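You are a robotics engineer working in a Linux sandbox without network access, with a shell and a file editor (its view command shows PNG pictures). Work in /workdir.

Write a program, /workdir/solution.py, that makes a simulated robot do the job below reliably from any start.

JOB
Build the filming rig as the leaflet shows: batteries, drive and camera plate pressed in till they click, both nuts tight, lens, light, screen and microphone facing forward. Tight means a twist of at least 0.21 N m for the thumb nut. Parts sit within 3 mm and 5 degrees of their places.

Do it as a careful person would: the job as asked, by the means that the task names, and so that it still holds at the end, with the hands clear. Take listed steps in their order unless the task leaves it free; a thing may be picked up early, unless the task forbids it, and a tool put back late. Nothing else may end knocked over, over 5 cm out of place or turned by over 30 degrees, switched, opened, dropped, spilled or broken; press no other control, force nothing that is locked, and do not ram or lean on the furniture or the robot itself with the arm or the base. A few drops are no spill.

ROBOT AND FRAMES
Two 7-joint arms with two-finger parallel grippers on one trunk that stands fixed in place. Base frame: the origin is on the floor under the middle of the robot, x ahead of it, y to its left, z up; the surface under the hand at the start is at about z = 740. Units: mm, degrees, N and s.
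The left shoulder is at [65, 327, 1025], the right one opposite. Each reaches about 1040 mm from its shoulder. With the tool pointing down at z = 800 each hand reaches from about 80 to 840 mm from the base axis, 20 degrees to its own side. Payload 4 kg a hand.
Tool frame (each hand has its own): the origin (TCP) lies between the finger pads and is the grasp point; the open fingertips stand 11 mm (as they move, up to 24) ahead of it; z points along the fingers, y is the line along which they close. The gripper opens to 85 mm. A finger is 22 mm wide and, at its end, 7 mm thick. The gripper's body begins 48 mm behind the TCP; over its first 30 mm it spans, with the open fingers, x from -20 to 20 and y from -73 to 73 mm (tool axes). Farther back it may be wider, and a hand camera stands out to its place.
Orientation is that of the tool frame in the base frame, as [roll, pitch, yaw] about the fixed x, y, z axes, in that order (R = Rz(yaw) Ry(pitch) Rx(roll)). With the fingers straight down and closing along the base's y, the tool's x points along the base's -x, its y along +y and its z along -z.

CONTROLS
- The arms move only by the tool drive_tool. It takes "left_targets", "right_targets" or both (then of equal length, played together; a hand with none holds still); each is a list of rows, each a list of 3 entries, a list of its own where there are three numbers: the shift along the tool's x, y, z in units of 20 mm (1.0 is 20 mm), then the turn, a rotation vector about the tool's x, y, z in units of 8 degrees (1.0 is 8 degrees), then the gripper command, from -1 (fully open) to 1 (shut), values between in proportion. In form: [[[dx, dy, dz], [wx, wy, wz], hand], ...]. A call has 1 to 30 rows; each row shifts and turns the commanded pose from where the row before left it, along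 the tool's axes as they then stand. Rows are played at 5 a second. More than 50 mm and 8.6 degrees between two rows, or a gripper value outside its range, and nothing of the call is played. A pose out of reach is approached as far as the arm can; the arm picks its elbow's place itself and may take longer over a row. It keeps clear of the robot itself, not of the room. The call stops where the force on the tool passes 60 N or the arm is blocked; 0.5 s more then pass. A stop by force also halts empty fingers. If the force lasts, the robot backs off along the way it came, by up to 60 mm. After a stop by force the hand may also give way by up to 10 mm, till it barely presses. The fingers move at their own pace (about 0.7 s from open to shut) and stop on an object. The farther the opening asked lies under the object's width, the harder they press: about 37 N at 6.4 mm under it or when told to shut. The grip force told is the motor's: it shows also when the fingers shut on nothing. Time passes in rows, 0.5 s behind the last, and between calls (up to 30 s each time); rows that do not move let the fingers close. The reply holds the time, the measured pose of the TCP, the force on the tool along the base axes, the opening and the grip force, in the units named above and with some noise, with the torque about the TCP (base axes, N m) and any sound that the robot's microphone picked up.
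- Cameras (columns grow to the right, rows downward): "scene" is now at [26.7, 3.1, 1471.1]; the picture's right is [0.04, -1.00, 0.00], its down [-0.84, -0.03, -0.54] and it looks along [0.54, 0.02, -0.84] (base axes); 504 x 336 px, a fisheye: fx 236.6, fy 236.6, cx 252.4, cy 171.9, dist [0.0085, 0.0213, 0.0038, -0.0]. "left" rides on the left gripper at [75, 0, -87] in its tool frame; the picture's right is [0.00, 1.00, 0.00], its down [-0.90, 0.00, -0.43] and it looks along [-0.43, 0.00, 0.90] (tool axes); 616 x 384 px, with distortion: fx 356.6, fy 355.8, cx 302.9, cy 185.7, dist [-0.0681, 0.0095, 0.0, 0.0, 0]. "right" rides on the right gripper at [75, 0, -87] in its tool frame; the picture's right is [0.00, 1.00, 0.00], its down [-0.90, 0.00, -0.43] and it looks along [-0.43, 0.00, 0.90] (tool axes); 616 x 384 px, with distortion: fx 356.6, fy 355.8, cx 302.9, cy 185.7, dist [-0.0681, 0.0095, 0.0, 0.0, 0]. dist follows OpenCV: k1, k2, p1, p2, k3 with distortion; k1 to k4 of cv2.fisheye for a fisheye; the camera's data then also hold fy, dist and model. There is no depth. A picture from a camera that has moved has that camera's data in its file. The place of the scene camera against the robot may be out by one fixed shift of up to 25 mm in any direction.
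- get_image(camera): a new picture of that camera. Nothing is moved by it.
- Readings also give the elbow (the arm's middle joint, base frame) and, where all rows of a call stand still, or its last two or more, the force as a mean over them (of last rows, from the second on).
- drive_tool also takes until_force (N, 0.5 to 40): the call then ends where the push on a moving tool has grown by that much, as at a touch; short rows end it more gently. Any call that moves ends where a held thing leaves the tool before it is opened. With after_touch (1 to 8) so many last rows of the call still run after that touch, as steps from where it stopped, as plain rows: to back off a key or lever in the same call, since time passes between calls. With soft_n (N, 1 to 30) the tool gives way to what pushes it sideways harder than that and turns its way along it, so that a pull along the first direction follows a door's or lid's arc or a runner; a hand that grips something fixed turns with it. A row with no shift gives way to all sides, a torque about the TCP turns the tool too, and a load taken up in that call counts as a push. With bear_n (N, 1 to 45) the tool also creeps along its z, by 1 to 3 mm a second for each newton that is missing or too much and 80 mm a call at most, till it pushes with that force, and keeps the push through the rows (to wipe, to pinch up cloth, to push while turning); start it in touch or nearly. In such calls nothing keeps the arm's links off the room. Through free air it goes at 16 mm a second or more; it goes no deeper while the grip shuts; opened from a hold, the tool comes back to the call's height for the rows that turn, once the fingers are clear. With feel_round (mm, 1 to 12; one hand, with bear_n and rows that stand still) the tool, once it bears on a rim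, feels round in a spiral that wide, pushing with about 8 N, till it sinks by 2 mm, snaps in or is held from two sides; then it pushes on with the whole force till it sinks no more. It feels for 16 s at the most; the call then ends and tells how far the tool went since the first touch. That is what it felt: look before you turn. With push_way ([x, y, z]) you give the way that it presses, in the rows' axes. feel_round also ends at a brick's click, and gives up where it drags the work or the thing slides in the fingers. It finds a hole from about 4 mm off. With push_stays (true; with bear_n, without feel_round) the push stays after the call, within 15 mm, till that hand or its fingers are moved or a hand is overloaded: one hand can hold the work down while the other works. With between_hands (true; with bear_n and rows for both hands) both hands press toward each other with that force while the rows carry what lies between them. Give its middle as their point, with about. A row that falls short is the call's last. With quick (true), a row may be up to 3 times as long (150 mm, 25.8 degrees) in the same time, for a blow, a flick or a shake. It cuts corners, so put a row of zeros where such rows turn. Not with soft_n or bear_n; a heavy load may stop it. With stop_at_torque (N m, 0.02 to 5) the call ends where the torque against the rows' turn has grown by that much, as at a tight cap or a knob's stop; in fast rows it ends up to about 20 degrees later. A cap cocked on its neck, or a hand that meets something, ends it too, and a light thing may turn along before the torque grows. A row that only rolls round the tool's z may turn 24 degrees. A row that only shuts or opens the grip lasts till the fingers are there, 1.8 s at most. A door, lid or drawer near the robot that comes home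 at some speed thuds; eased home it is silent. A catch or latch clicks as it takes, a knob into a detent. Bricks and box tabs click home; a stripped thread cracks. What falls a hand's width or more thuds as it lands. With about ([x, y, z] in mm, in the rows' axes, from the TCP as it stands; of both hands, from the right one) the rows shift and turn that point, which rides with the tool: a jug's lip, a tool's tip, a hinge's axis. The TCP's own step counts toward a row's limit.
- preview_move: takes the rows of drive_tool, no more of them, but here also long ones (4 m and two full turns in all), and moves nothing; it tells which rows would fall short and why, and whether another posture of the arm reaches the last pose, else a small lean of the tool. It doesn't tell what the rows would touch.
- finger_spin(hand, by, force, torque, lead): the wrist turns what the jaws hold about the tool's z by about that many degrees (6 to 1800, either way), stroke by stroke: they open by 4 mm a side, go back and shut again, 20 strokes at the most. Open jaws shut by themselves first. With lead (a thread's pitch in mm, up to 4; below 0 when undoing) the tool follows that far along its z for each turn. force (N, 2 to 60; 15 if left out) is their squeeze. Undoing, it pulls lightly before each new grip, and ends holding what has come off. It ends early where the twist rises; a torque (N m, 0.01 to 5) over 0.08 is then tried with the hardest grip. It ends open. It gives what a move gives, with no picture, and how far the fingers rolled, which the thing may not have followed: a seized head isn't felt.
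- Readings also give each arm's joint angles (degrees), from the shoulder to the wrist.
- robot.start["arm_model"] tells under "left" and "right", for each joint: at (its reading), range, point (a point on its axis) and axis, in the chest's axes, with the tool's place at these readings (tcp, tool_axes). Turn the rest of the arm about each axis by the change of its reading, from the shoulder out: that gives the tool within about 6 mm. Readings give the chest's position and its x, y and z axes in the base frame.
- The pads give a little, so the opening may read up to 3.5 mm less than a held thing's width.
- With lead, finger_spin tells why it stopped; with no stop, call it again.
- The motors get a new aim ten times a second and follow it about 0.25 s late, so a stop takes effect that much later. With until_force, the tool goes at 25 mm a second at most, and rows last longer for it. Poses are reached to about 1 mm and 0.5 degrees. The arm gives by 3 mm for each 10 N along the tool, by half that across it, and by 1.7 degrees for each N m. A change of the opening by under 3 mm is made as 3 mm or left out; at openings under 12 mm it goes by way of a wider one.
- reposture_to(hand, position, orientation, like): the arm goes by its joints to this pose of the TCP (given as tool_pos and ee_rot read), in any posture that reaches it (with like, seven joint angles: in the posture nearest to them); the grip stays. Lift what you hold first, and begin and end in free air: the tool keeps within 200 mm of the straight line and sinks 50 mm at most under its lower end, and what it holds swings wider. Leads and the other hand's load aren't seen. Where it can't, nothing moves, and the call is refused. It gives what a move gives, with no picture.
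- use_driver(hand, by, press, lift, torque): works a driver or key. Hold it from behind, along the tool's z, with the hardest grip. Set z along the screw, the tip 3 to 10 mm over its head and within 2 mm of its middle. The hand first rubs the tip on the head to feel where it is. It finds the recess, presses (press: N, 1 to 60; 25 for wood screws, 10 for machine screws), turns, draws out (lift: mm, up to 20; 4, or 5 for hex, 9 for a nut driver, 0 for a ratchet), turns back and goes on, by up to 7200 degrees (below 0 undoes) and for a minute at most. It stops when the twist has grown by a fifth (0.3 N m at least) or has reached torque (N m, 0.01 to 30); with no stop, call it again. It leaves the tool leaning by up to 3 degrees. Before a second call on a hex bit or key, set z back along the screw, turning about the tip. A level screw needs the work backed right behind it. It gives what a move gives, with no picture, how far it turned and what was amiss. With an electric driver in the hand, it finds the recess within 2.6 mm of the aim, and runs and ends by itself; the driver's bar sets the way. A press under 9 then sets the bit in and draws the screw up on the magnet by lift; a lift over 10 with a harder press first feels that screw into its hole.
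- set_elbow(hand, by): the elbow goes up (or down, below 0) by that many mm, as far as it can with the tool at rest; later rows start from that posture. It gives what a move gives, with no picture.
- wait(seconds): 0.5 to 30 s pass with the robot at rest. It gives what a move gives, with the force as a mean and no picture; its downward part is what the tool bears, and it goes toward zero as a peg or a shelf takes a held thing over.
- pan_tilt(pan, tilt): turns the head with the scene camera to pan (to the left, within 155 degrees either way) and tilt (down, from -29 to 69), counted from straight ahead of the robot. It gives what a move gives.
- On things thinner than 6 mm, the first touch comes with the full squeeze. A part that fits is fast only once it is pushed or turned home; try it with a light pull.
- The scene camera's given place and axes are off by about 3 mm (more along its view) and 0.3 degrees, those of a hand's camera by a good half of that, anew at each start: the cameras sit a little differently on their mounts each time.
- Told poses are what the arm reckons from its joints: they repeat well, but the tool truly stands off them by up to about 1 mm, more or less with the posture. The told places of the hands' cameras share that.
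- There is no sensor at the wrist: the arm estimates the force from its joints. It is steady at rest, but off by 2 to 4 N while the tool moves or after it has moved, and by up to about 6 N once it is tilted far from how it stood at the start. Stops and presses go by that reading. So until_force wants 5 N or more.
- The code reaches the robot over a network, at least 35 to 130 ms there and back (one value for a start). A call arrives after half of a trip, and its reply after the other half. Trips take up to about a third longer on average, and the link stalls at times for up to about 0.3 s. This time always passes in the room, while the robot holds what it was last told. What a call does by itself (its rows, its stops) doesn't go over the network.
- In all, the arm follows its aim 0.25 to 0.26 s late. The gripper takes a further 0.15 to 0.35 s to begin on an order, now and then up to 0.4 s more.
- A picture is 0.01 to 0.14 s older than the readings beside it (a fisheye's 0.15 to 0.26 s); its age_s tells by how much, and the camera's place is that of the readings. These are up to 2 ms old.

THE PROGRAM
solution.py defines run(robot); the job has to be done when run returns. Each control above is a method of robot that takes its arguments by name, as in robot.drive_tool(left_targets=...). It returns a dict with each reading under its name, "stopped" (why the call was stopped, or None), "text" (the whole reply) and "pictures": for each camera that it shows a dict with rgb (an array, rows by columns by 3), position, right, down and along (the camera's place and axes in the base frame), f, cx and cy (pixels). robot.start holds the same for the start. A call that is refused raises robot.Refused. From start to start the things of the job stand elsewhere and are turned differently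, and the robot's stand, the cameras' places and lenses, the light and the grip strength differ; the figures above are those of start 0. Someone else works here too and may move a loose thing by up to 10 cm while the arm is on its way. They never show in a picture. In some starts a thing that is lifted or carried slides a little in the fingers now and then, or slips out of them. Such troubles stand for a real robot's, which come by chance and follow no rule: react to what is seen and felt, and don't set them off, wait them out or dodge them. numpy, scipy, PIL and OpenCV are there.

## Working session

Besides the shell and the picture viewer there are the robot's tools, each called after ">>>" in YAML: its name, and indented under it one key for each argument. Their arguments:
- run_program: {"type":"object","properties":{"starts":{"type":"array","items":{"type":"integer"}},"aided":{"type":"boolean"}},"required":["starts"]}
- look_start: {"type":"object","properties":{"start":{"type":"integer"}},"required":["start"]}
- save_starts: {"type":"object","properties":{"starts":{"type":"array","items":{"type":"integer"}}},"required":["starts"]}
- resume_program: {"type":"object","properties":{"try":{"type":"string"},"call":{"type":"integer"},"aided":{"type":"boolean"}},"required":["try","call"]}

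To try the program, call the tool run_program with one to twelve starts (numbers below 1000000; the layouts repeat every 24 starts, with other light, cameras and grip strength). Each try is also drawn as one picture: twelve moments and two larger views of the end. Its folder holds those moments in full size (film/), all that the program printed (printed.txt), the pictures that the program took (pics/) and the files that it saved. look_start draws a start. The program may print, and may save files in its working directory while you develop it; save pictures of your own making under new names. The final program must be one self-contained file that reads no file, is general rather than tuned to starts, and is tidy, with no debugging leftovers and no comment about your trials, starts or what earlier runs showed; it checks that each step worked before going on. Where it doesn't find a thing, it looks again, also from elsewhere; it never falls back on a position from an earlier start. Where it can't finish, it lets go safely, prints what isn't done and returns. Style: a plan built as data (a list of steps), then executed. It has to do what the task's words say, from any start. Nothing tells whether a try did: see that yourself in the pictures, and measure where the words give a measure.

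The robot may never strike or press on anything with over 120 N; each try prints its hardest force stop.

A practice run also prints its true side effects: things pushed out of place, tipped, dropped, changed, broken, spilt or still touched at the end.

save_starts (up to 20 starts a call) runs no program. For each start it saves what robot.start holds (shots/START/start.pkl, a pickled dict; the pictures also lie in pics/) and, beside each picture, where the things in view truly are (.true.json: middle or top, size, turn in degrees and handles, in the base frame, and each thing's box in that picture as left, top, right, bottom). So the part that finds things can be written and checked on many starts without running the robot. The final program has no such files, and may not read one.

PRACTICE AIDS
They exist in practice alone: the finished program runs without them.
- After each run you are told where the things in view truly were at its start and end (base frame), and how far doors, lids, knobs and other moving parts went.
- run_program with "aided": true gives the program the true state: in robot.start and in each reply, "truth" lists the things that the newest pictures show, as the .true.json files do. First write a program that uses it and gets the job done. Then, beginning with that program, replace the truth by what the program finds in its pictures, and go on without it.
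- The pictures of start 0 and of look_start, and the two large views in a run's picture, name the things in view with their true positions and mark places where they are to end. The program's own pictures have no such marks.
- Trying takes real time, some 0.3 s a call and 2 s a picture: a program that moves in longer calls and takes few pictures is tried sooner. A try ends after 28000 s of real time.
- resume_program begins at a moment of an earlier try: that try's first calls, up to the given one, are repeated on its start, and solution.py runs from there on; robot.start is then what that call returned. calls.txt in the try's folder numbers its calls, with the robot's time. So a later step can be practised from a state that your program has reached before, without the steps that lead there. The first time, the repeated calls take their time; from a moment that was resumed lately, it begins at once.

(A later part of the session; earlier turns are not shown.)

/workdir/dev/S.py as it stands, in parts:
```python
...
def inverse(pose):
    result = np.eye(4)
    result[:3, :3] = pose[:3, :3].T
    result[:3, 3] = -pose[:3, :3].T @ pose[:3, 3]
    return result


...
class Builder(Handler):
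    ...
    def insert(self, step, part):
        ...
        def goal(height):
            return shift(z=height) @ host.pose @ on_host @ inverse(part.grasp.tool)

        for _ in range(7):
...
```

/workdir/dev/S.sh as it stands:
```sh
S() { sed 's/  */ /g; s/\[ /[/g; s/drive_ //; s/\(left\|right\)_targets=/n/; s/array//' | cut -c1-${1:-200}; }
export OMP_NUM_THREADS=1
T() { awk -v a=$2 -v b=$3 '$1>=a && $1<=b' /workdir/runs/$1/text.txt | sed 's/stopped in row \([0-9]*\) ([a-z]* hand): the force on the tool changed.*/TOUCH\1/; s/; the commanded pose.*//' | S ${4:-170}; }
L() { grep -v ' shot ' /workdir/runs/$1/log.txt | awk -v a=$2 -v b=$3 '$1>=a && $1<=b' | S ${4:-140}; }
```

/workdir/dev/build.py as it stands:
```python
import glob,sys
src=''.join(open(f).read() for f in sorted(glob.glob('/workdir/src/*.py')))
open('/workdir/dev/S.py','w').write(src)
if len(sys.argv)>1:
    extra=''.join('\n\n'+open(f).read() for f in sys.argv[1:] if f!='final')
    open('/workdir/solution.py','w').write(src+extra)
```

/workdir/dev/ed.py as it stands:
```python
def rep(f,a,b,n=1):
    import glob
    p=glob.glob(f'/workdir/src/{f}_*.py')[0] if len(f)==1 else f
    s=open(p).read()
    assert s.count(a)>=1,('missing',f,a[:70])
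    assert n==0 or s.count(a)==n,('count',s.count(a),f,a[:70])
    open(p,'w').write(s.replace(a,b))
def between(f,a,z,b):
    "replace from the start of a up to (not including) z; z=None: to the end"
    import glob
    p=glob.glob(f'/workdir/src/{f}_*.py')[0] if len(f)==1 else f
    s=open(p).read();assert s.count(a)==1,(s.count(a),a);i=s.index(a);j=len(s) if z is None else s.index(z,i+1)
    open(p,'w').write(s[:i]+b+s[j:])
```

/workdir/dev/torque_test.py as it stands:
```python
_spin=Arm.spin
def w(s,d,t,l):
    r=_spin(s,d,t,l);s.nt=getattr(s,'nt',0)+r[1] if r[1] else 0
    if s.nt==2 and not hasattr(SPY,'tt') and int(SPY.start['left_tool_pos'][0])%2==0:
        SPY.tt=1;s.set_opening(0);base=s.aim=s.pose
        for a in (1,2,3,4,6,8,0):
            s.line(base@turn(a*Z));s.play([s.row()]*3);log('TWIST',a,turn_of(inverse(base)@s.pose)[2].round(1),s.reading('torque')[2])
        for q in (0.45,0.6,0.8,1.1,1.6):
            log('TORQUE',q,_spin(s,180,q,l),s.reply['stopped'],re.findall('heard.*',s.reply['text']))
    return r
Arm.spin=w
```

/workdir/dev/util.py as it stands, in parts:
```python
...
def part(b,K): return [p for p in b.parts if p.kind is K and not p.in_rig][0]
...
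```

```bash
cd /workdir/dev && source S.sh; T 012_start49 64 80 190; T 012_start49 122 170 190; echo; T 012_start70 64 80 190;  L 012_start70 64 80 | grep -v seek | tail -4
```

```text
65 173.9 take>fly_over>climb l n3 [470.8 -55.3 958. ] [179.9 0.1 76.8] F [-1. 1.1 -1.5] w 85.2 [43 38 1 67 -1 73 -119] 18
66 179.7 take>fly_over>swing_to l repost [569.9 147.6 968.4] [180. -14.9 -5.4] F [-1.7 1.8 -1. ] w 85.2 [20 25 -1 90 6 50 -20] 4
67 180.9 take>fly_over l n3 [583.8 147.8 967.7] [180. -14.8 -5.4] F [-1.3 1.6 -2.1] w 85.2 [20 27 -1 87 6 51 -19] 1
68 182.2 take>set_opening l n2 [584.1 148.1 968.9] [180. -14.9 -5.3] F [-1.6 1.2 -2.2] w 52.4 [20 27 -1 87 6 51 -19] 1
69 183.0 take>look>look l n1 [584.1 148.1 968.8] [180. -14.9 -5.3] F [-1.5 1.2 -2.3] w 52.4 [20 27 -1 87 6 51 -19] 1
71 184.8 take>come_down l n6 [590. 216.9 844.7] [-180. -15.2 -5.3] F [-0.8 0.1 -1. ] w 52.4 [12 35 -1 100 5 29 -12] 1
72 185.6 take>look>look l n1 [589.8 217.1 845. ] [-180. -15.2 -5.3] F [-0.7 0.2 -1.1] w 52.4 [12 35 -1 100 5 29 -12] 1
74 186.8 take>set_opening l n2 [589.9 217.1 845. ] [-180. -15.2 -5.3] F [-0.8 0.2 -1.2] w 52.4 [12 35 -1 100 5 29 -12] 1
75 190.4 take l n15 until_force=8.0 [590.3 216.8 779.6] [-180. -15.2 -5.3] F [-1.6 0.1 -1.3] w 52.4 [13 42 0 103 5 19 -12] 3
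76 192.1 take>set_opening l n2 [590.1 216.9 779.6] [-180. -15.2 -5.3] F [-1.5 0.1 -1.3] w 0.0 [13 42 0 103 5 19 -12] 1
77 192.9 recover l n1 [590.1 216.8 779.6] [-180. -15.2 -5.3] F [-1.4 0. -1.2] w 0.0 [13 42 0 103 5 19 -12] 1
78 194.2 recover>let_go>set_opening l n2 [590.2 216.9 779.7] [-180. -15.2 -5.3] F [-1.5 0.1 -1.2] w 14.8 [13 42 0 103 5 19 -12] 1
79 196.2 recover>climb l n7 [570.8 216.8 970. ] [-180. -15.3 -5.3] F [-1.2 -0.5 -1.7] w 14.8 [12 22 -2 94 4 47 -11] 1
80 199.7 survey>park>swing_to l repost [379.8 520.2 1199.9] [-179.9 0.2 89.9] F [1.2 -0.5 -0.7] w 14.8 [-28 9 3 68 0 102 -58] 3
122 272.9 take>use>park>swing_to r repost [380.2 -519.4 1200.2] [-179.9 0.1 -89.7] F [-1.5 -1.3 -2.3] w 85.2 [-27 8 3 68 0 102 -58] 11
123 280.7 take>fly_over>swing_to l repost [569.8 138.2 968.3] [-180. -14.8 -85.9] F [0.2 -0.3 -0.6] w 14.8 [13 32 0 79 -16 65 80] 5
124 281.9 take>fly_over l n3 [582.3 137.8 968.9] [-180. -14.8 -85.9] F [0. -0.5 -1. ] w 14.8 [12 33 0 76 -16 66 79] 1
125 283.4 take>set_opening l n2 [581.8 138. 968.3] [180. -14.8 -86.4] F [-0.3 -0.2 -0.8] w 52.0 [12 33 0 76 -16 66 80] 1
126 284.1 take>look>look l n1 [581.9 138. 968.4] [180. -14.8 -86.4] F [-0.2 -0.3 -0.8] w 52.0 [12 33 0 76 -16 66 80] 1
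128 286.0 take>come_down l n6 [651.8 143.2 846.2] [-180. -15.3 -86.1] F [0.9 1.2 0.9] w 52.0 [10 49 0 69 -17 58 85] 1
129 286.7 take>look>look l n1 [650.7 142.6 845.5] [-180. -15.3 -86.1] F [0.6 1.2 0.5] w 52.0 [10 49 0 69 -17 58 85] 0
131 288.2 take>set_opening l n2 [650.7 142.6 845.5] [-180. -15.3 -86.1] F [0.7 1.1 0.4] w 52.0 [10 49 0 69 -17 58 85] 1
132 291.7 take l n15 until_force=8.0 [651. 141.7 781.1] [180. -15.3 -85.6] F [-0.7 0.7 -0.6] w 52.0 [9 54 0 72 -18 50 86] 3
133 293.3 take>set_opening l n2 [651.1 141.7 781.2] [180. -15.3 -85.6] F [-0.8 0.9 -0.6] w 36.0 [9 54 0 72 -18 50 86] 2
134 294.0 take>look l n1 [651.1 141.7 781.2] [180. -15.3 -85.6] F [-0.5 0.6 -0.7] w 36.0 [9 54 0 72 -18 50 86] 2
136 295.7 take l n5 until_force=20 [650.6 141.7 801.2] [180. -15.2 -85.6] F [-1. 1.1 -3.2] w 36.0 [9 52 0 71 -17 52 85] 2
137 298.1 insert>fly_over>climb l n9 [569.9 141.8 984.4] [180. -15.2 -85.6] F [0.6 -2. -2.3] w 36.0 [11 31 0 77 -15 67 79] 2
138 308.3 insert>fly_over>swing_to l repost [539. 4.8 985.4] [-179.9 15. 89.7] F [-1. -0.7 -2.7] w 36.0 [31 34 8 72 -19 68 -108] 10
139 309.0 insert>check_approach>look>look l n1 [539. 4.8 985.2] [-179.9 15. 89.7] F [-0.9 -0.7 -2.6] w 36.0 [31 34 8 72 -19 68 -108] 1
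141 311.4 insert>come_down l n5 [539.2 3.8 824.8] [-179.9 15. 90.2] F [0.1 -1.1 -3.1] w 36.0 [29 44 4 84 -22 46 -101] 2
142 312.2 insert>check_approach>look>look l n1 [539.3 4. 825. ] [-179.9 15. 90.2] F [0.2 -1.2 -3. ] w 36.0 [29 44 4 84 -22 46 -101] 1
144 313.6 insert>settle l n1 [540.5 4.2 814. ] [-179.5 15. 90.3] F [1.1 -0.7 0.2] w 36.0 [29 45 3 84 -23 45 -100] 2
145 314.4 insert>settle l n1 [540.4 4. 813.8] [-179.5 14.9 90. ] F [3.9 -2.4 0.1] w 36.0 [29 46 3 84 -23 45 -100] 2
146 315.2 insert>settle l n1 [540.4 4. 813.8] [-179.5 15. 90. ] F [3.3 -1.7 2.7] w 36.0 [29 46 3 84 -23 45 -100] 2
147 316.4 insert>lower l n6 until_force=7.0 [539.9 4.4 812.1] [-178.9 15.1 90.2] F [3.1 -2.2 -3.6] w 36.0 [28 46 3 84 -23 46 -100] TOUCH3
148 317.8 insert>lower>bear_down l n4 bear_n=18 [540.4 4.1 808.7] [-178.3 15.3 90.1] F [-0.1 -0.3 15.7] w 36.0 [28 47 3 83 -23 46 -100] 4
149 318.9 insert>lower l n4 until_force=7.0 [540.3 4.5 808.7] [-178.3 15.2 90.1] F [-0.3 -1.1 -0.7] w 36.0 [28 47 3 83 -23 46 -100] TOUCH3
150 336.0 insert>lower>bear_down l n4 bear_n=18 feel_round=2 [537.3 4.1 808.2] [-178. 15.1 91.6] F [-1.4 1.7 3.9] w 36.0 [29 46 4 84 -24 46 -100] the left tool went since the first touch: [-
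151 337.2 insert>lower l n4 until_force=7.0 [537. 4.1 808.3] [-177.7 15.2 92. ] F [-2.2 0.5 -0.1] w 36.0 [29 46 4 84 -24 46 -101] TOUCH3
152 343.6 insert>lower>bear_down l n4 bear_n=18 feel_round=4 [536.7 1.4 807.7] [-177.8 13.3 93.2] F [-1.8 0.9 -0.3] w 36.0 [31 47 6 83 -24 47 -104] stopped in row 4 (left hand): it sank and 
153 344.7 insert>lower l n4 until_force=7.0 [536.6 0.9 807.7] [-177.7 13.3 93.2] F [-1.8 1.3 1.1] w 36.0 [31 47 6 83 -24 47 -104] TOUCH3
154 345.5 stand_clear>recover l n1 [536.5 0.8 807.7] [-177.8 13.4 93.2] F [-0.2 1.1 -0.8] w 36.0 [31 47 6 83 -24 47 -104] 2
155 347.4 stand_clear>recover>climb l n7 [536.9 1.7 982.4] [-177.9 13.4 93.2] F [-0.9 0. -2.3] w 36.0 [33 35 10 70 -19 71 -112] 2
156 360.6 stand_clear>set_down>fly_over>swing_to l repost [461.6 167.7 984. ] [179.7 -15.1 -134.8] F [-0.3 -0.1 -2.4] w 36.0 [15 25 4 87 -14 76 127] 11
157 361.4 stand_clear>set_down>look>look l n1 [461.6 167.8 984.1] [179.7 -15.1 -134.8] F [-0.3 0. -2.4] w 36.0 [15 25 4 87 -14 76 127] 1
159 363.9 stand_clear>set_down>come_down l n7 [461.8 166.8 810.6] [180. -15. -134.8] F [-0.5 0.1 -2.7] w 36.0 [15 39 3 100 -19 50 136] 2
160 367.1 stand_clear>set_down l n12 until_force=6.0 [460.5 166.8 781.3] [180. -15. -134.8] F [-0.6 -0.9 0.1] w 36.0 [14 42 2 101 -20 46 137] TOUCH12
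161 368.5 stand_clear>set_down>let_go>set_opening l n2 [460.8 166.8 781.4] [180. -14.9 -134.8] F [0.2 -0.8 -0.5] w 45.1 [14 42 2 101 -20 45 137] 2
162 370.5 stand_clear>park>climb l n7 [461.5 168.1 968.2] [180. -14.9 -134.8] F [-0.4 -1.3 -1.7] w 45.1 [16 26 4 89 -15 73 128] 1
163 380.6 stand_clear>park>swing_to l repost [379.6 520.5 1200.2] [179.9 0. 89.9] F [-0.4 -0.2 -2. ] w 45.1 [-27 8 4 68 0 102 -58] 5
164 381.4 stand_clear>recover l n1 [379.7 520.3 1200.1] [179.9 0. 89.9] F [-0.4 -0.2 -2.1] w 45.1 [-27 8 4 68 0 102 -58] 1
165 382.1 stand_clear>recover r n1 [380. -519.8 1200. ] [-179.9 0.1 -89.7] F [-1.1 0.8 -2.6] w 85.2 [-27 8 4 68 0 102 -58] 0

65 170.9 take>fly_over>climb l n3 [466.4 52.4 958.3] [-180. 0.1 85.4] F [0.4 1.2 0.9] w 85.2 [35 28 1 84 -1 66 -118] 16
66 173.5 take>fly_over>swing_to l repost [555.6 95.4 969.1] [-179.9 -14.8 43.7] F [-1.1 -1.2 0.2] w 85.2 [33 33 0 76 15 67 -82] 2
67 175.1 take>set_opening l n2 [555.2 95.4 968.6] [-179.9 -14.8 43.8] F [-1. -0.9 0.2] w 52.5 [33 33 0 77 15 67 -82] 1
68 175.9 take>look>look l n1 [555.2 95.4 968.6] [-179.9 -14.8 43.8] F [-0.9 -1. 0.4] w 52.5 [33 33 0 77 15 67 -82] 0
70 177.8 take>come_down l n6 [604.6 44.8 846.1] [179.7 -15.2 44.4] F [1. 0.1 1.2] w 52.5 [36 49 2 70 15 58 -86] 1
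71 178.5 take>look>look l n1 [604.3 45.1 845.7] [179.8 -15.1 44.4] F [1.1 -0.2 0.9] w 52.5 [35 49 2 70 15 58 -86] 1
73 179.9 take>set_opening l n2 [604.3 45.1 845.8] [179.8 -15.1 44.4] F [1. -0.1 0.9] w 52.5 [35 49 2 70 15 58 -86] 1
74 183.7 take l n16 until_force=8.0 [604.6 45.7 780.1] [179.9 -15.1 44.8] F [1.6 0.4 1.6] w 52.5 [36 54 3 72 15 51 -89] 2
75 185.5 take>set_opening l n2 [604.6 45.6 780.6] [179.9 -15.1 44.8] F [1.7 0.4 1.4] w 36.0 [36 54 3 72 15 51 -89] 3
76 186.2 take>look l n1 [604.6 45.6 780.6] [179.9 -15.1 44.8] F [1.7 0.5 1.3] w 36.0 [36 54 3 72 15 51 -89] 2
78 187.9 take l n5 until_force=20 [604.4 45.4 801.1] [179.8 -15.1 44.8] F [-0.6 0.7 -1.5] w 36.0 [36 52 3 71 15 53 -88] 2
79 189.2 insert>fly_over>climb l n7 [604. 45.5 899.7] [179.8 -15.1 44.8] F [0.3 0.5 0.1] w 15.2 [36 45 2 66 14 65 -84] stopped in row 4 (left hand): the held thing left the tool
80 190.0 recover l n1 [604.1 45.4 899.9] [179.8 -15.1 44.8] F [0.4 0.4 0.3] w 0.0 [36 45 2 66 14 65 -84] 1
64 140s plan battery 6 40.4 left (36, 0, 15, 15, 9, 52) 0.6s
64 140s plan battery 6 41.7 left (36, 0, 15, 15, 10, 52) 0.3s
72 178s judge battery 0.58 [606.4 48.1 760.6] 0 err [1.4 0.1 -0.4] yaw 0.5 tilt 0.0/0
79 189s PRINT press in the left battery: stopped in row 4 (left hand): the held thing left the tool; the commanded pose is now the measured 
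```

```bash
cd /workdir/dev && python3 - <<'E'
from ed import *
rep('i',"host.pose @ on_host @ inverse(part.grasp.tool)\n","host.pose @ on_host @ part.grasp.tool\n")
E
python3 build.py spy.py torque_test.py; cat ../src/e_*.py
```

```text
# ----------------------------------------------------------------------------- finding

TABLE_Z = 740.0
BOARD_Z = TABLE_Z + 8
VOXEL = 4.0
PLAUSIBLE, CONVINCING = 0.2, 0.36


def best_views(views, point, count=5):
    showing = [view for view in views if view.project(point)[1]]
    return sorted(showing, key=lambda view: norm(view.eye - point) + 200 * ~view.unhidden(point[None], [])[0])[:count]


def colour_hull(views, tint, known, origin, cells):
    """For each voxel, how surely all views show the tint there, the known parts aside."""
    total = np.zeros((cells[2], cells[0], cells[1], 2), np.float32)
    for view in views:
        explained = view.cover(known)
        if tint == 'cell':
            explained &= (view.colours['green'] < 128) | view.cover([k for k in known if k[0] is BATTERY.shape])
        usable = ~(explained | view.cover(view.blockers))
        image = np.float32(np.dstack([usable * view.colours[tint] / 255, usable]))
        for level, layer in enumerate(view.layers(image, origin, cells, VOXEL)):
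            total[level] += layer
    return np.ascontiguousarray(((total[..., 0] / np.maximum(total[..., 1], 1.5)) ** 2).transpose(1, 2, 0))


@lru_cache(maxsize=None)
def templates(kind):
    """For each way of lying and each heading: the turn, and voxels in and around the part."""
    shape, chance = kind.shape, np.random.default_rng(0)
    skin, normals = (a[shape.skin_colours != 'metal'] for a in (shape.skin, shape.skin_normals))
    inner, outer = skin - min(2, shape.solids[0].half.min()) * normals, skin + 7 * normals
    turns, probes, drops = [], [], []
    for rest in kind.rests:
        beside = ~(shape.hides(outer, 1e4 * rest[2, :3]) | shape.hides(outer, -1e4 * rest[2, :3]))
        above = normals @ rest[2, :3] > 0.5
        share = (shape.distance(outer) > 4) * (0.8 * beside / beside.sum() + 0.2 * above / above.sum())
        pairs = np.stack([chance.choice(inner, 90), chance.choice(outer, 90, p=share / share.sum())], axis=1) - shape.middle
        upright = abs(rest[2, 2]) > 0.99
        sweep = 0 if upright and kind.round_about is Z else 90 if upright and kind.reversible else 180
        for angle in spaced(sweep, min(15, np.degrees(7 / shape.radius))):
            turns.append(turn(angle * Z) @ rest)
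            probes.append(np.round(apply(turns[-1], pairs) / VOXEL).astype(int))
            drops.append(-apply(rest, shape.corners - shape.middle)[:, 2].min())
    return turns, probes, drops


def proposals(views, kind, known, low, high, count):
    """The upright and the lying poses between two corners at which the part best fills its colour hull."""
    margin = kind.shape.radius + 12
    origin = np.array([low[0] - margin, low[1] - margin, TABLE_Z - 12])
    cells = [int(n) for n in np.ceil((high + margin * np.array([1, 1, 2]) - origin) / VOXEL)]
    hull = colour_hull(views, kind.shape.tint, known, origin, cells)
    strides, border = np.array(hull.strides) // hull.itemsize, int(margin / VOXEL)
    likely = ndimage.maximum_filter(hull.max(axis=2), 3) > 0.45
    pace = 1 if kind.shape.radius < 60 else 2
    columns = (pace * np.argwhere(likely[border:-border:pace, border:-border:pace]) + border) @ strides[:2]
    found = []
    for turned, probes, drop in zip(*templates(kind)):
        levels = np.round((np.arange(low[2], high[2] + 1, 2 * VOXEL) + drop - origin[2]) / VOXEL).astype(int)
        spots, offsets = (columns[:, None] + levels).ravel(), probes @ strides
        for used, kept in ((14, 600), (40, 80), (90, 12)):
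            values = hull.ravel().take(spots[:, None, None] + offsets[:used], mode='clip').mean(axis=1)
            scores = values[:, 0] - 0.8 * values[:, 1]
            order = np.argsort(-scores)[:kept]
            spots, scores = spots[order], scores[order]
        found += [(score, spot, turned) for score, spot in zip(scores, spots)]
    chosen = {True: [], False: []}
    for _, spot, turned in sorted(found, key=lambda item: -item[0]):
        middle, group = origin + VOXEL * np.array(np.unravel_index(spot, hull.shape)), chosen[turned[2, 2] > 0.999]
        if len(group) < count:
            near = [pose for pose in group if norm(apply(pose, kind.shape.middle) - middle) < 0.8 * kind.shape.radius]
            if len(near) < 3 and all(np.sum(pose[:3, :3] * turned[:3, :3]) < 2.8 for pose in near):
                group.append(shift(*middle) @ turned @ shift(*-kind.shape.middle))
    return chosen[True] + chosen[False]


def levelled(kind, pose):
    """The nearest pose in which the part stands exactly as it does in the rig."""
    if kind.round_about is Y:
        flat = turn((heading(pose[:3, 1]) - 90) * Z)
    else:
        pose = max((pose @ same for same in kind.symmetries), key=lambda p: p[2, 2])
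        flat = turn(swing(pose[:3, 2], Z)) @ pose
    return placed(apply(pose, kind.shape.middle), flat) @ shift(*-kind.shape.middle)


class Bench:
    """What is known of the work place: the green board, its wooden stands and the parts."""

    def __init__(self, board=None, half=None):
        self.parts = [Part(kind, in_rig=kind is BASE) for kind in KIT]
        self.base = self.parts[0]
        self.board, self.half, self.stands = board, half, None

    def bodies(self, *left_out):
        return [part.body for part in self.parts if part.pose is not None and not part.grasp and part not in left_out]

    def off_board(self, points):
        """How far the points lie outside the board's outline; negative over the board."""
        return np.max(np.abs(apply(inverse(self.board), points)[..., :2]) - self.half, axis=-1)

    def headroom(self, points, doubt):
        """How far the lowest point is above the table or the board, taken as larger by doubt."""
        return np.min(points[:, 2] - np.where(self.off_board(points) < doubt, BOARD_Z, TABLE_Z))

    def find_board(self, views):
        origin = np.array([100.0, -900.0, BOARD_Z])
        green = colour_hull(views, 'board', [], origin, (250, 450, 1))[..., 0] > 0.3
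        green = ndimage.binary_opening(green, iterations=2)
        labels, count = ndimage.label(ndimage.binary_dilation(green, iterations=5))
        if not count:
            raise Setback('the board is not in view')
        cells = np.argwhere(green & (labels == np.bincount(labels[green]).argmax()))
        middle, size, angle = cv2.minAreaRect(np.float32(origin[:2] + VOXEL * cells))
        quarters = round(angle / 90)
        self.board = shift(*middle, BOARD_Z) @ turn((angle - 90 * quarters) * Z)
        self.half = np.roll(size, quarters) / 2 + VOXEL

    def find_stands(self, views):
        origin = self.board[:3, 3] + [*-(self.half + 40), VOXEL]
        cells = (*np.int32((2 * self.half + 80) / VOXEL), 4)
        points = origin + VOXEL * np.argwhere(colour_hull(views, 'wood', self.bodies(), origin, cells) > 0.3)
        self.stands = points[self.off_board(points) < -12]

    def judge(self, views, part, pose):
        """Fits a loose part near a pose, standing or not. Returns a score from 0 to 1 and the pose."""
        kind, shape, others = part.kind, part.kind.shape, self.bodies(part)
        views = best_views(views, apply(pose, shape.solids[0].middle))
        results = [scored(views, shape, pose, others)]
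        free = results[0][1]
        guess = min(free, pose, key=lambda p: kind.tilt(p) > 15)
        if kind.tilt(guess) <= 15:
            guess = levelled(kind, guess)
            if kind is BASE or np.ptp(shape.corners @ (kind.nearest(free, guess) - guess)[2, :3]) < 5.5:
                results = [] if kind is BASE else [scored(views, shape, guess, others, freedom=UPRIGHT)]
            height = self.headroom(apply(guess, shape.corners), -3)
            score, guess = scored(views, shape, shift(z=-height * (abs(height) < 8)) @ guess, others, freedom=STANDING)
            results.append((1.15 * score, guess))
        score, pose = highest(results)
        above_ground = ramp(self.headroom(apply(pose, shape.corners), -8), -14, -3)
        return score * above_ground * (1.0 if kind.tilt(pose) < 35 else 0.85), pose

    def refine(self, views, part, pose):
        """Like judge, but also tries the part shifted lengthwise, where repeated edges can mislead a fit."""
        best, size = self.judge(views, part, pose), part.kind.shape.high - part.kind.shape.low
        steps = np.outer((0, -0.045, 0.045, -0.08, 0.08), size * (size == size.max()))
        return highest([best] + [self.judge(views, part, best[1] @ shift(*step)) for step in steps])

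    def seek(self, views, part, top):
        """The best (score, pose) for a part anywhere on or near the board, its foot no higher than top."""
        kind, reach = part.kind, self.half + 110
        alike = ('plain', 'cell') if kind.shape.tint in ('plain', 'cell') else (kind.shape.tint,)
        known = [body for body in self.bodies(part) if body[0].tint in alike]
        low, high = np.append(self.board[:2, 3] - reach, TABLE_Z), np.append(self.board[:2, 3] + reach, top)

        def credit(result):
            return result[0] * (1 - 0.25 * ramp(self.off_board(apply(result[1], kind.shape.middle)), 10, 80))

        results = sorted((self.judge(views, part, pose) for pose in proposals(views, kind, known, low, high, 6)), key=credit)
        results = [self.refine(views, part, pose) for score, pose in results[-4:] if score > 0.5 * results[-1][0]]
        if not results:
            return 0.0, None
        best = max(results, key=credit)
        return max([best] + [self.refine(views, part, best[1] @ flip) for flip in kind.flips], key=credit)

    def take_stock(self, views):
        """Confirms the loose parts where they were, and seeks those that are not there."""
        loose = [part for part in self.parts if not part.in_rig and not part.grasp]
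        for part in loose:
            if part.pose is not None:
                score, pose = self.judge(views, part, part.pose)
                part.pose = pose if score > CONVINCING else None
        for part in loose:
            if part.pose is None:
                score, pose = self.seek(views, part, BOARD_Z + 16)
                if score < CONVINCING and part.first_pose is not None:
                    score, pose = highest([(score, pose), self.seek(views, part, BOARD_Z + 150)])
                if score > PLAUSIBLE:
                    part.pose, part.first_pose = pose, pose if part.first_pose is None else part.first_pose
        self.find_stands(views)

    @property
    def rig(self):
        return [part for part in self.parts if part.in_rig]

    def move_rig(self, move):
        for part in self.rig:
            part.pose = move @ part.pose

    def fit_rig(self, views, guess=np.eye(4)):
        """Fits the rig as a whole. Returns how well its edges agree, and how far it has moved."""
        bodies = [(part.kind.shape, guess @ part.pose) for part in self.rig]
        move, support = fit(views, bodies, self.bodies(*self.rig), LEVEL)
        return support, move @ guess

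    def find_rig(self, views):
        _, pose = Bench(self.board, self.half).seek(views, Part(BASE), BOARD_Z)
        if self.base.pose is None:
            self.base.pose = pose
        if self.base.pose is None:
            raise Setback('the base is not in view')
        guesses = [self.base.pose] + ([] if pose is None else [pose, pose @ turn(180 * Z)])
        support, move = highest(self.fit_rig(best_views(views, guess[:3, 3]), guess @ inverse(self.base.pose))
                                for guess in guesses)
        if support < PLAUSIBLE:
            raise Setback('the base is not in view')
        self.move_rig(move)
```

>>> run_program:
  starts: [49,57,70,51,59,61]
  aided: true

```text
start 49: the program ran to its end; ended at 1544 s after 709 calls; force stops 0; side effects: none; picture: runs/013_start49/film.png
truly, at the start (base frame, mm): rig base middle [493.0, -96.0, 814.0], turned -90.0 degrees; wooden grip middle [681.0, 38.0, 798.0], turned -113.0 degrees; wooden grip middle [656.0, -327.0, 798.0], turned 31.0 degrees; video camera middle [466.0, 369.0, 781.0], turned -146.0 degrees; top bar middle [353.0, -356.0, 756.0], turned -91.0 degrees; video light middle [602.0, -352.0, 784.0], turned 82.0 degrees; warm filter middle [594.0, 294.0, 779.0], turned 0.0 degrees; sound receiver middle [695.0, -77.0, 776.0], turned 160.0 degrees; microphone cradle middle [462.0, -341.0, 770.0], turned -54.0 degrees; microphone middle [542.0, -450.0, 761.0], turned -84.0 degrees; rig battery middle [593.0, 218.0, 761.0], turned 175.0 degrees; thumb nut middle [365.0, 96.0, 755.0], turned -16.0 degrees; rig battery middle [651.0, 139.0, 761.0], turned 94.0 degrees; thumb nut middle [453.0, -526.0, 755.0], turned 6.0 degrees; video drive middle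 [642.0, -186.0, 778.0], turned 0.0 degrees; camera plate middle [367.0, -4.0, 758.0], turned 116.0 degrees
truly, at the end (base frame, mm): rig base middle [492.0, -96.0, 814.0], turned -90.0 degrees; wooden grip middle [472.0, -206.0, 814.0], turned -6.0 degrees; wooden grip middle [474.0, 14.0, 814.0], turned -136.0 degrees; video camera middle [455.0, -96.0, 814.0], turned -90.0 degrees; top bar middle [472.0, -96.0, 874.0], turned -90.0 degrees; video light middle [459.0, 208.0, 784.0], turned 179.0 degrees; warm filter middle [594.0, 294.0, 779.0], turned 0.0 degrees; sound receiver middle [695.0, -77.0, 776.0], turned 160.0 degrees; microphone cradle middle [462.0, -341.0, 770.0], turned -54.0 degrees; microphone middle [542.0, -450.0, 761.0], turned -84.0 degrees; rig battery middle [539.0, -2.0, 777.0], turned -90.0 degrees; thumb nut middle [472.0, -206.0, 879.0], turned -60.0 degrees; rig battery middle [538.0, -82.0, 777.0], turned -90.0 degrees; thumb nut middle [473.0, 14.0, 879.0], turned 37.0 degrees; video drive middle [542.0, -182.0, 794.0], turned -90.0 degrees
lay the top bar on: stopped in row 1 (right hand): the held thing left the tool; the commanded pose is now the measured one
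lay the top bar on: the top bar lies where it cannot be gripped
stand the light in its shoe: stopped (right hand): the held thing left the tool; the commanded pose is now the measured one
Not done: stand the light in its shoe; stand the receiver in its shoe; stand the cradle in its shoe; slide the filter into the light; lay the microphone in its cradle

start 57: the program ran to its end; ended at 2115 s after 1017 calls; force stops 0; side effects: none; picture: runs/013_start57/film.png
truly, at the start (base frame, mm): rig base middle [541.0, -98.0, 814.0], turned 78.0 degrees; wooden grip middle [783.0, 118.0, 798.0], turned -72.0 degrees; wooden grip middle [791.0, -306.0, 798.0], turned 16.0 degrees; video camera middle [531.0, 336.0, 784.0], turned 53.0 degrees; top bar middle [571.0, -455.0, 766.0], turned 10.0 degrees; video light middle [694.0, -300.0, 784.0], turned -114.0 degrees; warm filter middle [685.0, 300.0, 779.0], turned 0.0 degrees; sound receiver middle [732.0, -59.0, 776.0], turned -19.0 degrees; microphone cradle middle [563.0, -344.0, 770.0], turned 93.0 degrees; microphone middle [595.0, -390.0, 766.0], turned -90.0 degrees; rig battery middle [729.0, 132.0, 761.0], turned 95.0 degrees; thumb nut middle [445.0, 164.0, 752.0], turned -56.0 degrees; rig battery middle [642.0, 244.0, 761.0], turned -64.0 degrees; thumb nut middle [465.0, -332.0, 755.0], turned -108.0 degrees; video drive middle [735.0, -180.0, 778.0], turned 0.0 degrees; camera plate middle [608.0, 122.0, 758.0], turned -84.0 degrees
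truly, at the end (base frame, mm): rig base middle [542.0, -98.0, 814.0], turned 79.0 degrees; wooden grip middle [584.0, 6.0, 814.0], turned -161.0 degrees; wooden grip middle [540.0, -209.0, 814.0], turned 139.0 degrees; video camera middle [578.0, -105.0, 814.0], turned 78.0 degrees; top bar middle [561.0, -102.0, 874.0], turned 78.0 degrees; video light middle [550.0, -161.0, 908.0], turned 79.0 degrees; warm filter middle [556.0, -162.0, 929.0], turned -101.0 degrees; sound receiver middle [561.0, -103.0, 900.0], turned 78.0 degrees; microphone middle [572.0, -42.0, 912.0], turned 78.0 degrees; rig battery middle [494.0, -104.0, 777.0], turned 79.0 degrees; thumb nut middle [583.0, 6.0, 879.0], turned -142.0 degrees; rig battery middle [478.0, -182.0, 777.0], turned 79.0 degrees; thumb nut middle [540.0, -210.0, 879.0], turned 12.0 degrees; video drive middle [509.0, -5.0, 794.0], turned 79.0 degrees
tighten the left thumb nut: there is no way to set the thumb nut down
tighten the left thumb nut: there is no way to set the thumb nut down
tighten the left thumb nut: there is no way to set the thumb nut down
tighten the left thumb nut: stopped (right hand): the held thing left the tool; the commanded pose is now the measured one
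stand the receiver in its shoe: stopped in row 7 (right hand): the held thing left the tool; the commanded pose is now the measured one
stand the receiver in its shoe: the receiver lies where it cannot be gripped
lay the microphone in its cradle: stopped in row 4 (right hand): the held thing left the tool; the commanded pose is now the measured one

start 70: the program ran to its end; ended at 1084 s after 628 calls; force stops 0; side effects: none; picture: runs/013_start70/film.png
truly, at the start (base frame, mm): rig base middle [485.0, 10.0, 814.0], turned -90.0 degrees; wooden grip middle [666.0, 355.0, 798.0], turned 127.0 degrees; wooden grip middle [579.0, -290.0, 798.0], turned -20.0 degrees; video camera middle [424.0, 435.0, 784.0], turned 138.0 degrees; top bar middle [525.0, -375.0, 766.0], turned 0.0 degrees; video light middle [667.0, -240.0, 784.0], turned 173.0 degrees; warm filter middle [585.0, 400.0, 779.0], turned 0.0 degrees; sound receiver middle [588.0, 290.0, 776.0], turned -179.0 degrees; microphone cradle middle [550.0, -451.0, 757.0], turned 174.0 degrees; microphone middle [484.0, -226.0, 761.0], turned 138.0 degrees; rig battery middle [635.0, 167.0, 761.0], turned -27.0 degrees; thumb nut middle [346.0, -21.0, 752.0], turned 5.0 degrees; rig battery middle [605.0, 48.0, 761.0], turned 44.0 degrees; thumb nut middle [389.0, -167.0, 755.0], turned 30.0 degrees; video drive middle [635.0, -80.0, 778.0], turned 0.0 degrees; camera plate middle [460.0, 307.0, 758.0], turned 58.0 degrees
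truly, at the end (base frame, mm): rig base middle [488.0, 10.0, 814.0], turned -91.0 degrees; wooden grip middle [466.0, -99.0, 814.0], turned -165.0 degrees; wooden grip middle [471.0, 121.0, 814.0], turned -81.0 degrees; video camera middle [451.0, 12.0, 814.0], turned -91.0 degrees; top bar middle [526.0, -375.0, 766.0], turned 0.0 degrees; video light middle [668.0, -240.0, 784.0], turned 173.0 degrees; warm filter middle [585.0, 400.0, 779.0], turned 0.0 degrees; sound receiver middle [588.0, 290.0, 776.0], turned -179.0 degrees; microphone cradle middle [551.0, -452.0, 757.0], turned 174.0 degrees; microphone middle [484.0, -226.0, 761.0], turned 138.0 degrees; rig battery middle [534.0, 24.0, 777.0], turned 89.0 degrees; thumb nut middle [346.0, -21.0, 752.0], turned 5.0 degrees; rig battery middle [536.0, 104.0, 777.0], turned 88.0 degrees; thumb nut middle [389.0, -167.0, 755.0], turned 30.0 degrees; video drive middle [537.0, -76.0, 794.0], turned -91.0 degrees
slide the right grip on: the wooden grip is out of reach
slide the right grip on: the wooden grip is out of reach
slide the right grip on: the wooden grip is out of reach
slide the right grip on: the wooden grip is out of reach
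slide the right grip on: the wooden grip is out of reach
slide the right grip on: the wooden grip is out of reach
slide the right grip on: the wooden grip is out of reach
slide the right grip on: the wooden grip is out of reach
Not done: slide the right grip on; lay the top bar on; tighten the left thumb nut; tighten the right thumb nut; stand the light in its shoe; stand the receiver in its shoe; stand the cradle in its shoe; slide the filter into the light; lay the microphone in its cradle

start 51: the program ran to its end; ended at 1502 s after 719 calls; force stops 0; side effects: rig nut0 is still touched; picture: runs/013_start51/film.png
truly, at the start (base frame, mm): rig base middle [585.0, -140.0, 814.0], turned -90.0 degrees; wooden grip middle [699.0, 176.0, 798.0], turned -144.0 degrees; wooden grip middle [736.0, -404.0, 798.0], turned -147.0 degrees; video camera middle [575.0, 174.0, 784.0], turned 171.0 degrees; top bar middle [625.0, -525.0, 766.0], turned 0.0 degrees; video light middle [790.0, -420.0, 784.0], turned -85.0 degrees; warm filter middle [685.0, 250.0, 779.0], turned 0.0 degrees; sound receiver middle [722.0, -1.0, 776.0], turned 45.0 degrees; microphone cradle middle [481.0, -449.0, 770.0], turned 142.0 degrees; microphone middle [596.0, -440.0, 766.0], turned -90.0 degrees; rig battery middle [781.0, -148.0, 761.0], turned -151.0 degrees; thumb nut middle [518.0, 279.0, 755.0], turned -150.0 degrees; rig battery middle [778.0, -276.0, 761.0], turned -161.0 degrees; thumb nut middle [466.0, -359.0, 755.0], turned 41.0 degrees; video drive middle [735.0, -230.0, 778.0], turned 0.0 degrees; camera plate middle [473.0, 63.0, 758.0], turned 98.0 degrees
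truly, at the end (base frame, mm): rig base middle [585.0, -139.0, 814.0], turned -90.0 degrees; wooden grip middle [565.0, -29.0, 814.0], turned -55.0 degrees; wooden grip middle [565.0, -249.0, 814.0], turned 111.0 degrees; video camera middle [548.0, -139.0, 814.0], turned -89.0 degrees; top bar middle [566.0, -139.0, 874.0], turned 90.0 degrees; video light middle [791.0, -420.0, 784.0], turned -85.0 degrees; warm filter middle [685.0, 250.0, 779.0], turned 0.0 degrees; sound receiver middle [722.0, -1.0, 776.0], turned 45.0 degrees; microphone cradle middle [481.0, -449.0, 770.0], turned 142.0 degrees; microphone middle [596.0, -440.0, 766.0], turned -90.0 degrees; rig battery middle [632.0, -44.0, 777.0], turned -90.0 degrees; thumb nut middle [380.0, 518.0, 1189.0], turned -45.0 degrees; rig battery middle [631.0, -124.0, 777.0], turned -90.0 degrees; thumb nut middle [566.0, -29.0, 879.0], turned -38.0 degrees; video drive middle [635.0, -224.0, 794.0], turned -90.0 degrees
tighten the right thumb nut: there is no way to set the thumb nut down
tighten the right thumb nut: there is no way to set the thumb nut down
tighten the right thumb nut: there is no way to set the thumb nut down
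tighten the right thumb nut: there is no way to set the thumb nut down
tighten the right thumb nut: there is no way to set the thumb nut down
tighten the right thumb nut: there is no way to set the thumb nut down
tighten the right thumb nut: there is no way to set the thumb nut down
tighten the right thumb nut: there is no way to set the thumb nut down
Not done: tighten the right thumb nut; stand the light in its shoe; stand the receiver in its shoe; stand the cradle in its shoe; slide the filter into the light; lay the microphone in its cradle
While standing clear: there is no way to set the thumb nut down
While standing clear: there is no way to set the thumb nut down

start 59: the program ran to its end; ended at 1544 s after 749 calls; force stops 0; side effects: none; picture: runs/013_start59/film.png
truly, at the start (base frame, mm): rig base middle [502.0, -158.0, 814.0], turned 87.0 degrees; wooden grip middle [590.0, 145.0, 798.0], turned 71.0 degrees; wooden grip middle [677.0, -512.0, 798.0], turned -26.0 degrees; video camera middle [452.0, 228.0, 784.0], turned -94.0 degrees; top bar middle [448.0, -558.0, 765.0], turned -139.0 degrees; video light middle [647.0, -382.0, 784.0], turned -138.0 degrees; warm filter middle [588.0, 245.0, 779.0], turned -1.0 degrees; sound receiver middle [541.0, 199.0, 776.0], turned 15.0 degrees; microphone cradle middle [358.0, -280.0, 770.0], turned -151.0 degrees; microphone middle [487.0, -410.0, 761.0], turned 106.0 degrees; rig battery middle [675.0, 39.0, 761.0], turned -105.0 degrees; thumb nut middle [366.0, 30.0, 755.0], turned -127.0 degrees; rig battery middle [653.0, -38.0, 761.0], turned -50.0 degrees; thumb nut middle [358.0, -134.0, 755.0], turned 89.0 degrees; video drive middle [631.0, -235.0, 778.0],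 turned -1.0 degrees; camera plate middle [489.0, 104.0, 758.0], turned 137.0 degrees
truly, at the end (base frame, mm): rig base middle [502.0, -158.0, 814.0], turned 87.0 degrees; wooden grip middle [516.0, -269.0, 814.0], turned -63.0 degrees; wooden grip middle [528.0, -49.0, 814.0], turned 26.0 degrees; video camera middle [541.0, -160.0, 814.0], turned 87.0 degrees; top bar middle [522.0, -159.0, 874.0], turned -93.0 degrees; video light middle [520.0, -219.0, 908.0], turned 87.0 degrees; warm filter middle [526.0, -219.0, 929.0], turned -93.0 degrees; sound receiver middle [522.0, -159.0, 900.0], turned 87.0 degrees; microphone cradle middle [526.0, -98.0, 894.0], turned -93.0 degrees; microphone middle [526.0, -99.0, 912.0], turned 87.0 degrees; rig battery middle [456.0, -170.0, 777.0], turned -93.0 degrees; thumb nut middle [517.0, -269.0, 879.0], turned 99.0 degrees; rig battery middle [451.0, -250.0, 777.0], turned -93.0 degrees; thumb nut middle [528.0, -49.0, 879.0], turned 147.0 degrees; video drive middle [457.0, -70.0, 794.0], turned 87.0 degrees
press in the right battery: stopped in row 1 (left hand): the held thing left the tool; the commanded pose is now the measured one
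press in the camera plate: stopped in row 5 (right hand): the held thing left the tool; the commanded pose is now the measured one

start 61: the program ran to its end; ended at 809 s after 389 calls; force stops 0; side effects: none; picture: runs/013_start61/film.png
truly, at the start (base frame, mm): rig base middle [487.0, 18.0, 814.0], turned -90.0 degrees; wooden grip middle [621.0, 211.0, 798.0], turned 143.0 degrees; wooden grip middle [494.0, -500.0, 790.0], turned -149.0 degrees; video camera middle [392.0, 339.0, 784.0], turned -9.0 degrees; top bar middle [525.0, -368.0, 766.0], turned 0.0 degrees; video light middle [632.0, -208.0, 784.0], turned 28.0 degrees; warm filter middle [589.0, 407.0, 779.0], turned 0.0 degrees; sound receiver middle [683.0, 176.0, 776.0], turned 105.0 degrees; microphone cradle middle [358.0, 61.0, 770.0], turned -131.0 degrees; microphone middle [365.0, -228.0, 761.0], turned 22.0 degrees; rig battery middle [650.0, 308.0, 761.0], turned 77.0 degrees; thumb nut middle [497.0, 315.0, 755.0], turned 25.0 degrees; rig battery middle [600.0, 25.0, 761.0], turned -96.0 degrees; thumb nut middle [614.0, -141.0, 755.0], turned 172.0 degrees; video drive middle [637.0, -73.0, 778.0], turned 0.0 degrees; camera plate middle [367.0, 238.0, 758.0], turned -118.0 degrees
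truly, at the end (base frame, mm): rig base middle [487.0, 18.0, 814.0], turned -90.0 degrees; wooden grip middle [621.0, 211.0, 798.0], turned 143.0 degrees; wooden grip middle [494.0, -500.0, 790.0], turned -149.0 degrees; video camera middle [392.0, 339.0, 784.0], turned -9.0 degrees; top bar middle [525.0, -368.0, 766.0], turned 0.0 degrees; video light middle [632.0, -208.0, 784.0], turned 28.0 degrees; warm filter middle [589.0, 407.0, 779.0], turned 0.0 degrees; sound receiver middle [683.0, 176.0, 776.0], turned 105.0 degrees; microphone cradle middle [358.0, 61.0, 770.0], turned -131.0 degrees; microphone middle [365.0, -228.0, 761.0], turned 22.0 degrees; rig battery middle [534.0, 112.0, 777.0], turned -90.0 degrees; thumb nut middle [497.0, 315.0, 755.0], turned 25.0 degrees; rig battery middle [625.0, 6.0, 761.0], turned 45.0 degrees; thumb nut middle [614.0, -141.0, 755.0], turned 172.0 degrees; video drive middle [637.0, -73.0, 778.0], turned 0.0 degrees; camera plate middle [367.0, 238.0, 758.0], turned -118.0 degrees
press in the right battery: stopped in row 8 (left hand): the held thing left the tool; the commanded pose is now the measured one
press in the right battery: the battery is not where it was
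press in the right battery: stopped in row 6 (left hand): the held thing left the tool; the commanded pose is now the measured one
Not done: press in the right battery; press in the drive; press in the camera plate; set the camera on its plate; slide the left grip on; slide the right grip on; lay the top bar on; tighten the left thumb nut; tighten the right thumb nut; stand the light in its shoe; stand the receiver in its shoe; stand the cradle in its shoe; slide the filter into the light; lay the microphone in its cradle
```

```bash
cd /workdir/dev && source S.sh; grep -h 'TWIST\|TORQUE' ../runs/013_*/log.txt | S 130 | head -40; L 013_start61 100 400 | grep -v ' rig \|board' | head -60
```

```text
102 230s fit click_in>inspect battery 0.58 [-0.2 0.4 0.4] [-0.4 0.5 -0.2] err [0.1 -0. 0.3] yaw -0.4 tilt 0.6/0
102 230s fit click_in>inspect battery 0.58 [-0.4 0.3 0.6] [-0.4 0.4 -0.1] err [0.2 -0.1 0.2] yaw -0.3 tilt 0.6/0
102 230s STEP press in the right battery
102 230s plan battery 6 22.6 left (56, 4, 0, 0, 0, 72) 0.3s
110 243s judge battery 0.52 [600.3 24.5 760.6] 0 err [0.3 -0.5 -0.4] yaw -0.5 tilt 0.0/0
117 255s PRINT press in the right battery: stopped in row 8 (left hand): the held thing left the tool; the commanded pose is now the measure
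161 317s seek base 0.55 (([486.9, 17.3, 814.5]), 0) err [-0.1 -0.7 0.5] yaw -0.4 tilt 0.0/0 7s
161 317s seek battery 0.37 (([604.7, 26.9, 762. ]), 179) err [-0.3 -0.1 1. ] yaw -0.1 tilt 179.3/180 5s
161 317s plan battery 6 inf None None 0.0s
161 317s plan battery 256 595.0 left (36, 22, 180, 1, 2, 52) 0.3s
170 359s judge battery 0.38 [603.7 26.2 758.9] 178 err [-1.3 -0.8 -2.1] yaw -0.3 tilt 178.5/180
181 379s held battery 0.67 0.7 [-0. -0.1 0.1] [-0. -0.3 0. ] err [0.3 -0.3 -1.2] yaw -0.7 tilt 179.8/178
184 385s plan battery 6 inf None None 0.0s
184 385s plan battery 256 597.6 left (36, 22, 180, 0, 4, 52) 0.3s
191 405s judge battery 0.35 [625.1 4.6 760.7] 178 err [0.1 -0.4 -0.3] yaw -0.4 tilt 177.6/180
202 420s held battery 0.71 0.72 [0. 0. -0.1] [0. 0. -0.2] err [-0.1 -0.7 -0.9] yaw 0.3 tilt 180.0/180
205 427s plan battery 6 inf None None 0.0s
205 427s plan battery 256 596.9 left (36, 22, 180, 0, 4, 52) 0.2s
212 447s judge battery 0.11 [625.4 5. 756.8] 177 err [-31.6 -91. -4.2] yaw 1.9 tilt 177.1/180
212 447s PRINT press in the right battery: the battery is not where it was
256 507s seek base 0.56 (([487.1, 17.5, 814.4]), 0) err [0.1 -0.5 0.4] yaw -0.3 tilt 0.0/0 8s
256 507s seek wooden grip 0.33 (([621.6, 210.6, 798. ]), 0) err [0.6 -0.4 0. ] yaw 0.0 tilt 0.0/0 2s
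256 507s seek wooden grip 0.33 (([621.6, 210.6, 798. ]), 0) err [0.6 -0.4 0. ] yaw 0.0 tilt 0.0/0 3s
256 507s seek battery 0.36 (([657.1, 95.3, 761. ]), 177) err [0.1 -0.7 0. ] yaw -1.1 tilt 176.9/180 6s
256 507s plan battery 6 inf None None 0.0s
256 507s plan battery 256 608.1 left (36, 22, 180, 3, 15, 52) 0.2s
265 556s judge battery 0.35 [657.4 95.7 760.6] 178 err [0.4 -0.3 -0.4] yaw -0.1 tilt 177.7/180
276 574s held battery 0.63 0.63 [-0.1 -0. -0.1] [0. 0.3 -0.1] err [-0.4 -0.4 -0. ] yaw 0.1 tilt 179.6/178
279 580s plan battery 6 inf None None 0.0s
279 580s plan battery 256 594.9 left (36, 22, 180, 0, 2, 52) 0.3s
286 598s judge battery 0.37 [624.8 5.1 760.3] 179 err [-0.2 0.1 -0.7] yaw 0.4 tilt 179.0/180
293 609s PRINT press in the right battery: stopped in row 6 (left hand): the held thing left the tool; the commanded pose is now the measure
338 671s seek base 0.56 (([486.9, 17.6, 814.5]), 0) err [-0.1 -0.4 0.5] yaw -0.3 tilt 0.0/0 7s
338 671s seek wooden grip 0.33 (([621. , 210.5, 798. ]), 0) err [0. -0.5 0. ] yaw 0.0 tilt 0.0/0 2s
338 671s seek wooden grip 0.33 (([621. , 210.5, 798. ]), 0) err [0. -0.5 0. ] yaw 0.0 tilt 0.0/0 3s
338 671s seek battery 0.39 (([625.9, 4.1, 761. ]), 176) err [-0.1 0.1 -0. ] yaw -0.2 tilt 176.3/180 5s
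338 671s plan battery 6 inf None None 0.0s
338 671s plan battery 256 621.9 right (56, 26, 180, 4, 25, 72) 0.3s
346 714s judge battery 0.29 [627.2 4.2 760.2] 177 err [1.2 0.2 -0.8] yaw 0.9 tilt 177.3/180
357 731s held battery 0.64 0.64 [0.1 0.1 -0. ] [-0. -0.3 0.1] err [1.3 -0.6 0. ] yaw 0.8 tilt 179.8/178
360 738s plan battery 6 inf None None 0.0s
360 738s plan battery 256 595.3 left (36, 22, 180, 0, 2, 52) 0.3s
370 777s judge battery 0.37 [624.1 6.9 760.2] 178 err [0.1 -0.1 -0.8] yaw -0.6 tilt 178.2/180
379 788s held battery 0.72 0.74 [0.1 0. -0.2] [0. -0.1 -0.1] err [0.2 -1. -0.4] yaw 0.0 tilt 179.6/179
382 795s PRINT Not done: press in the right battery; press in the drive; press in the camera plate; set the camera on its plate; slide the l
388 809s END 972 cpu 234
```

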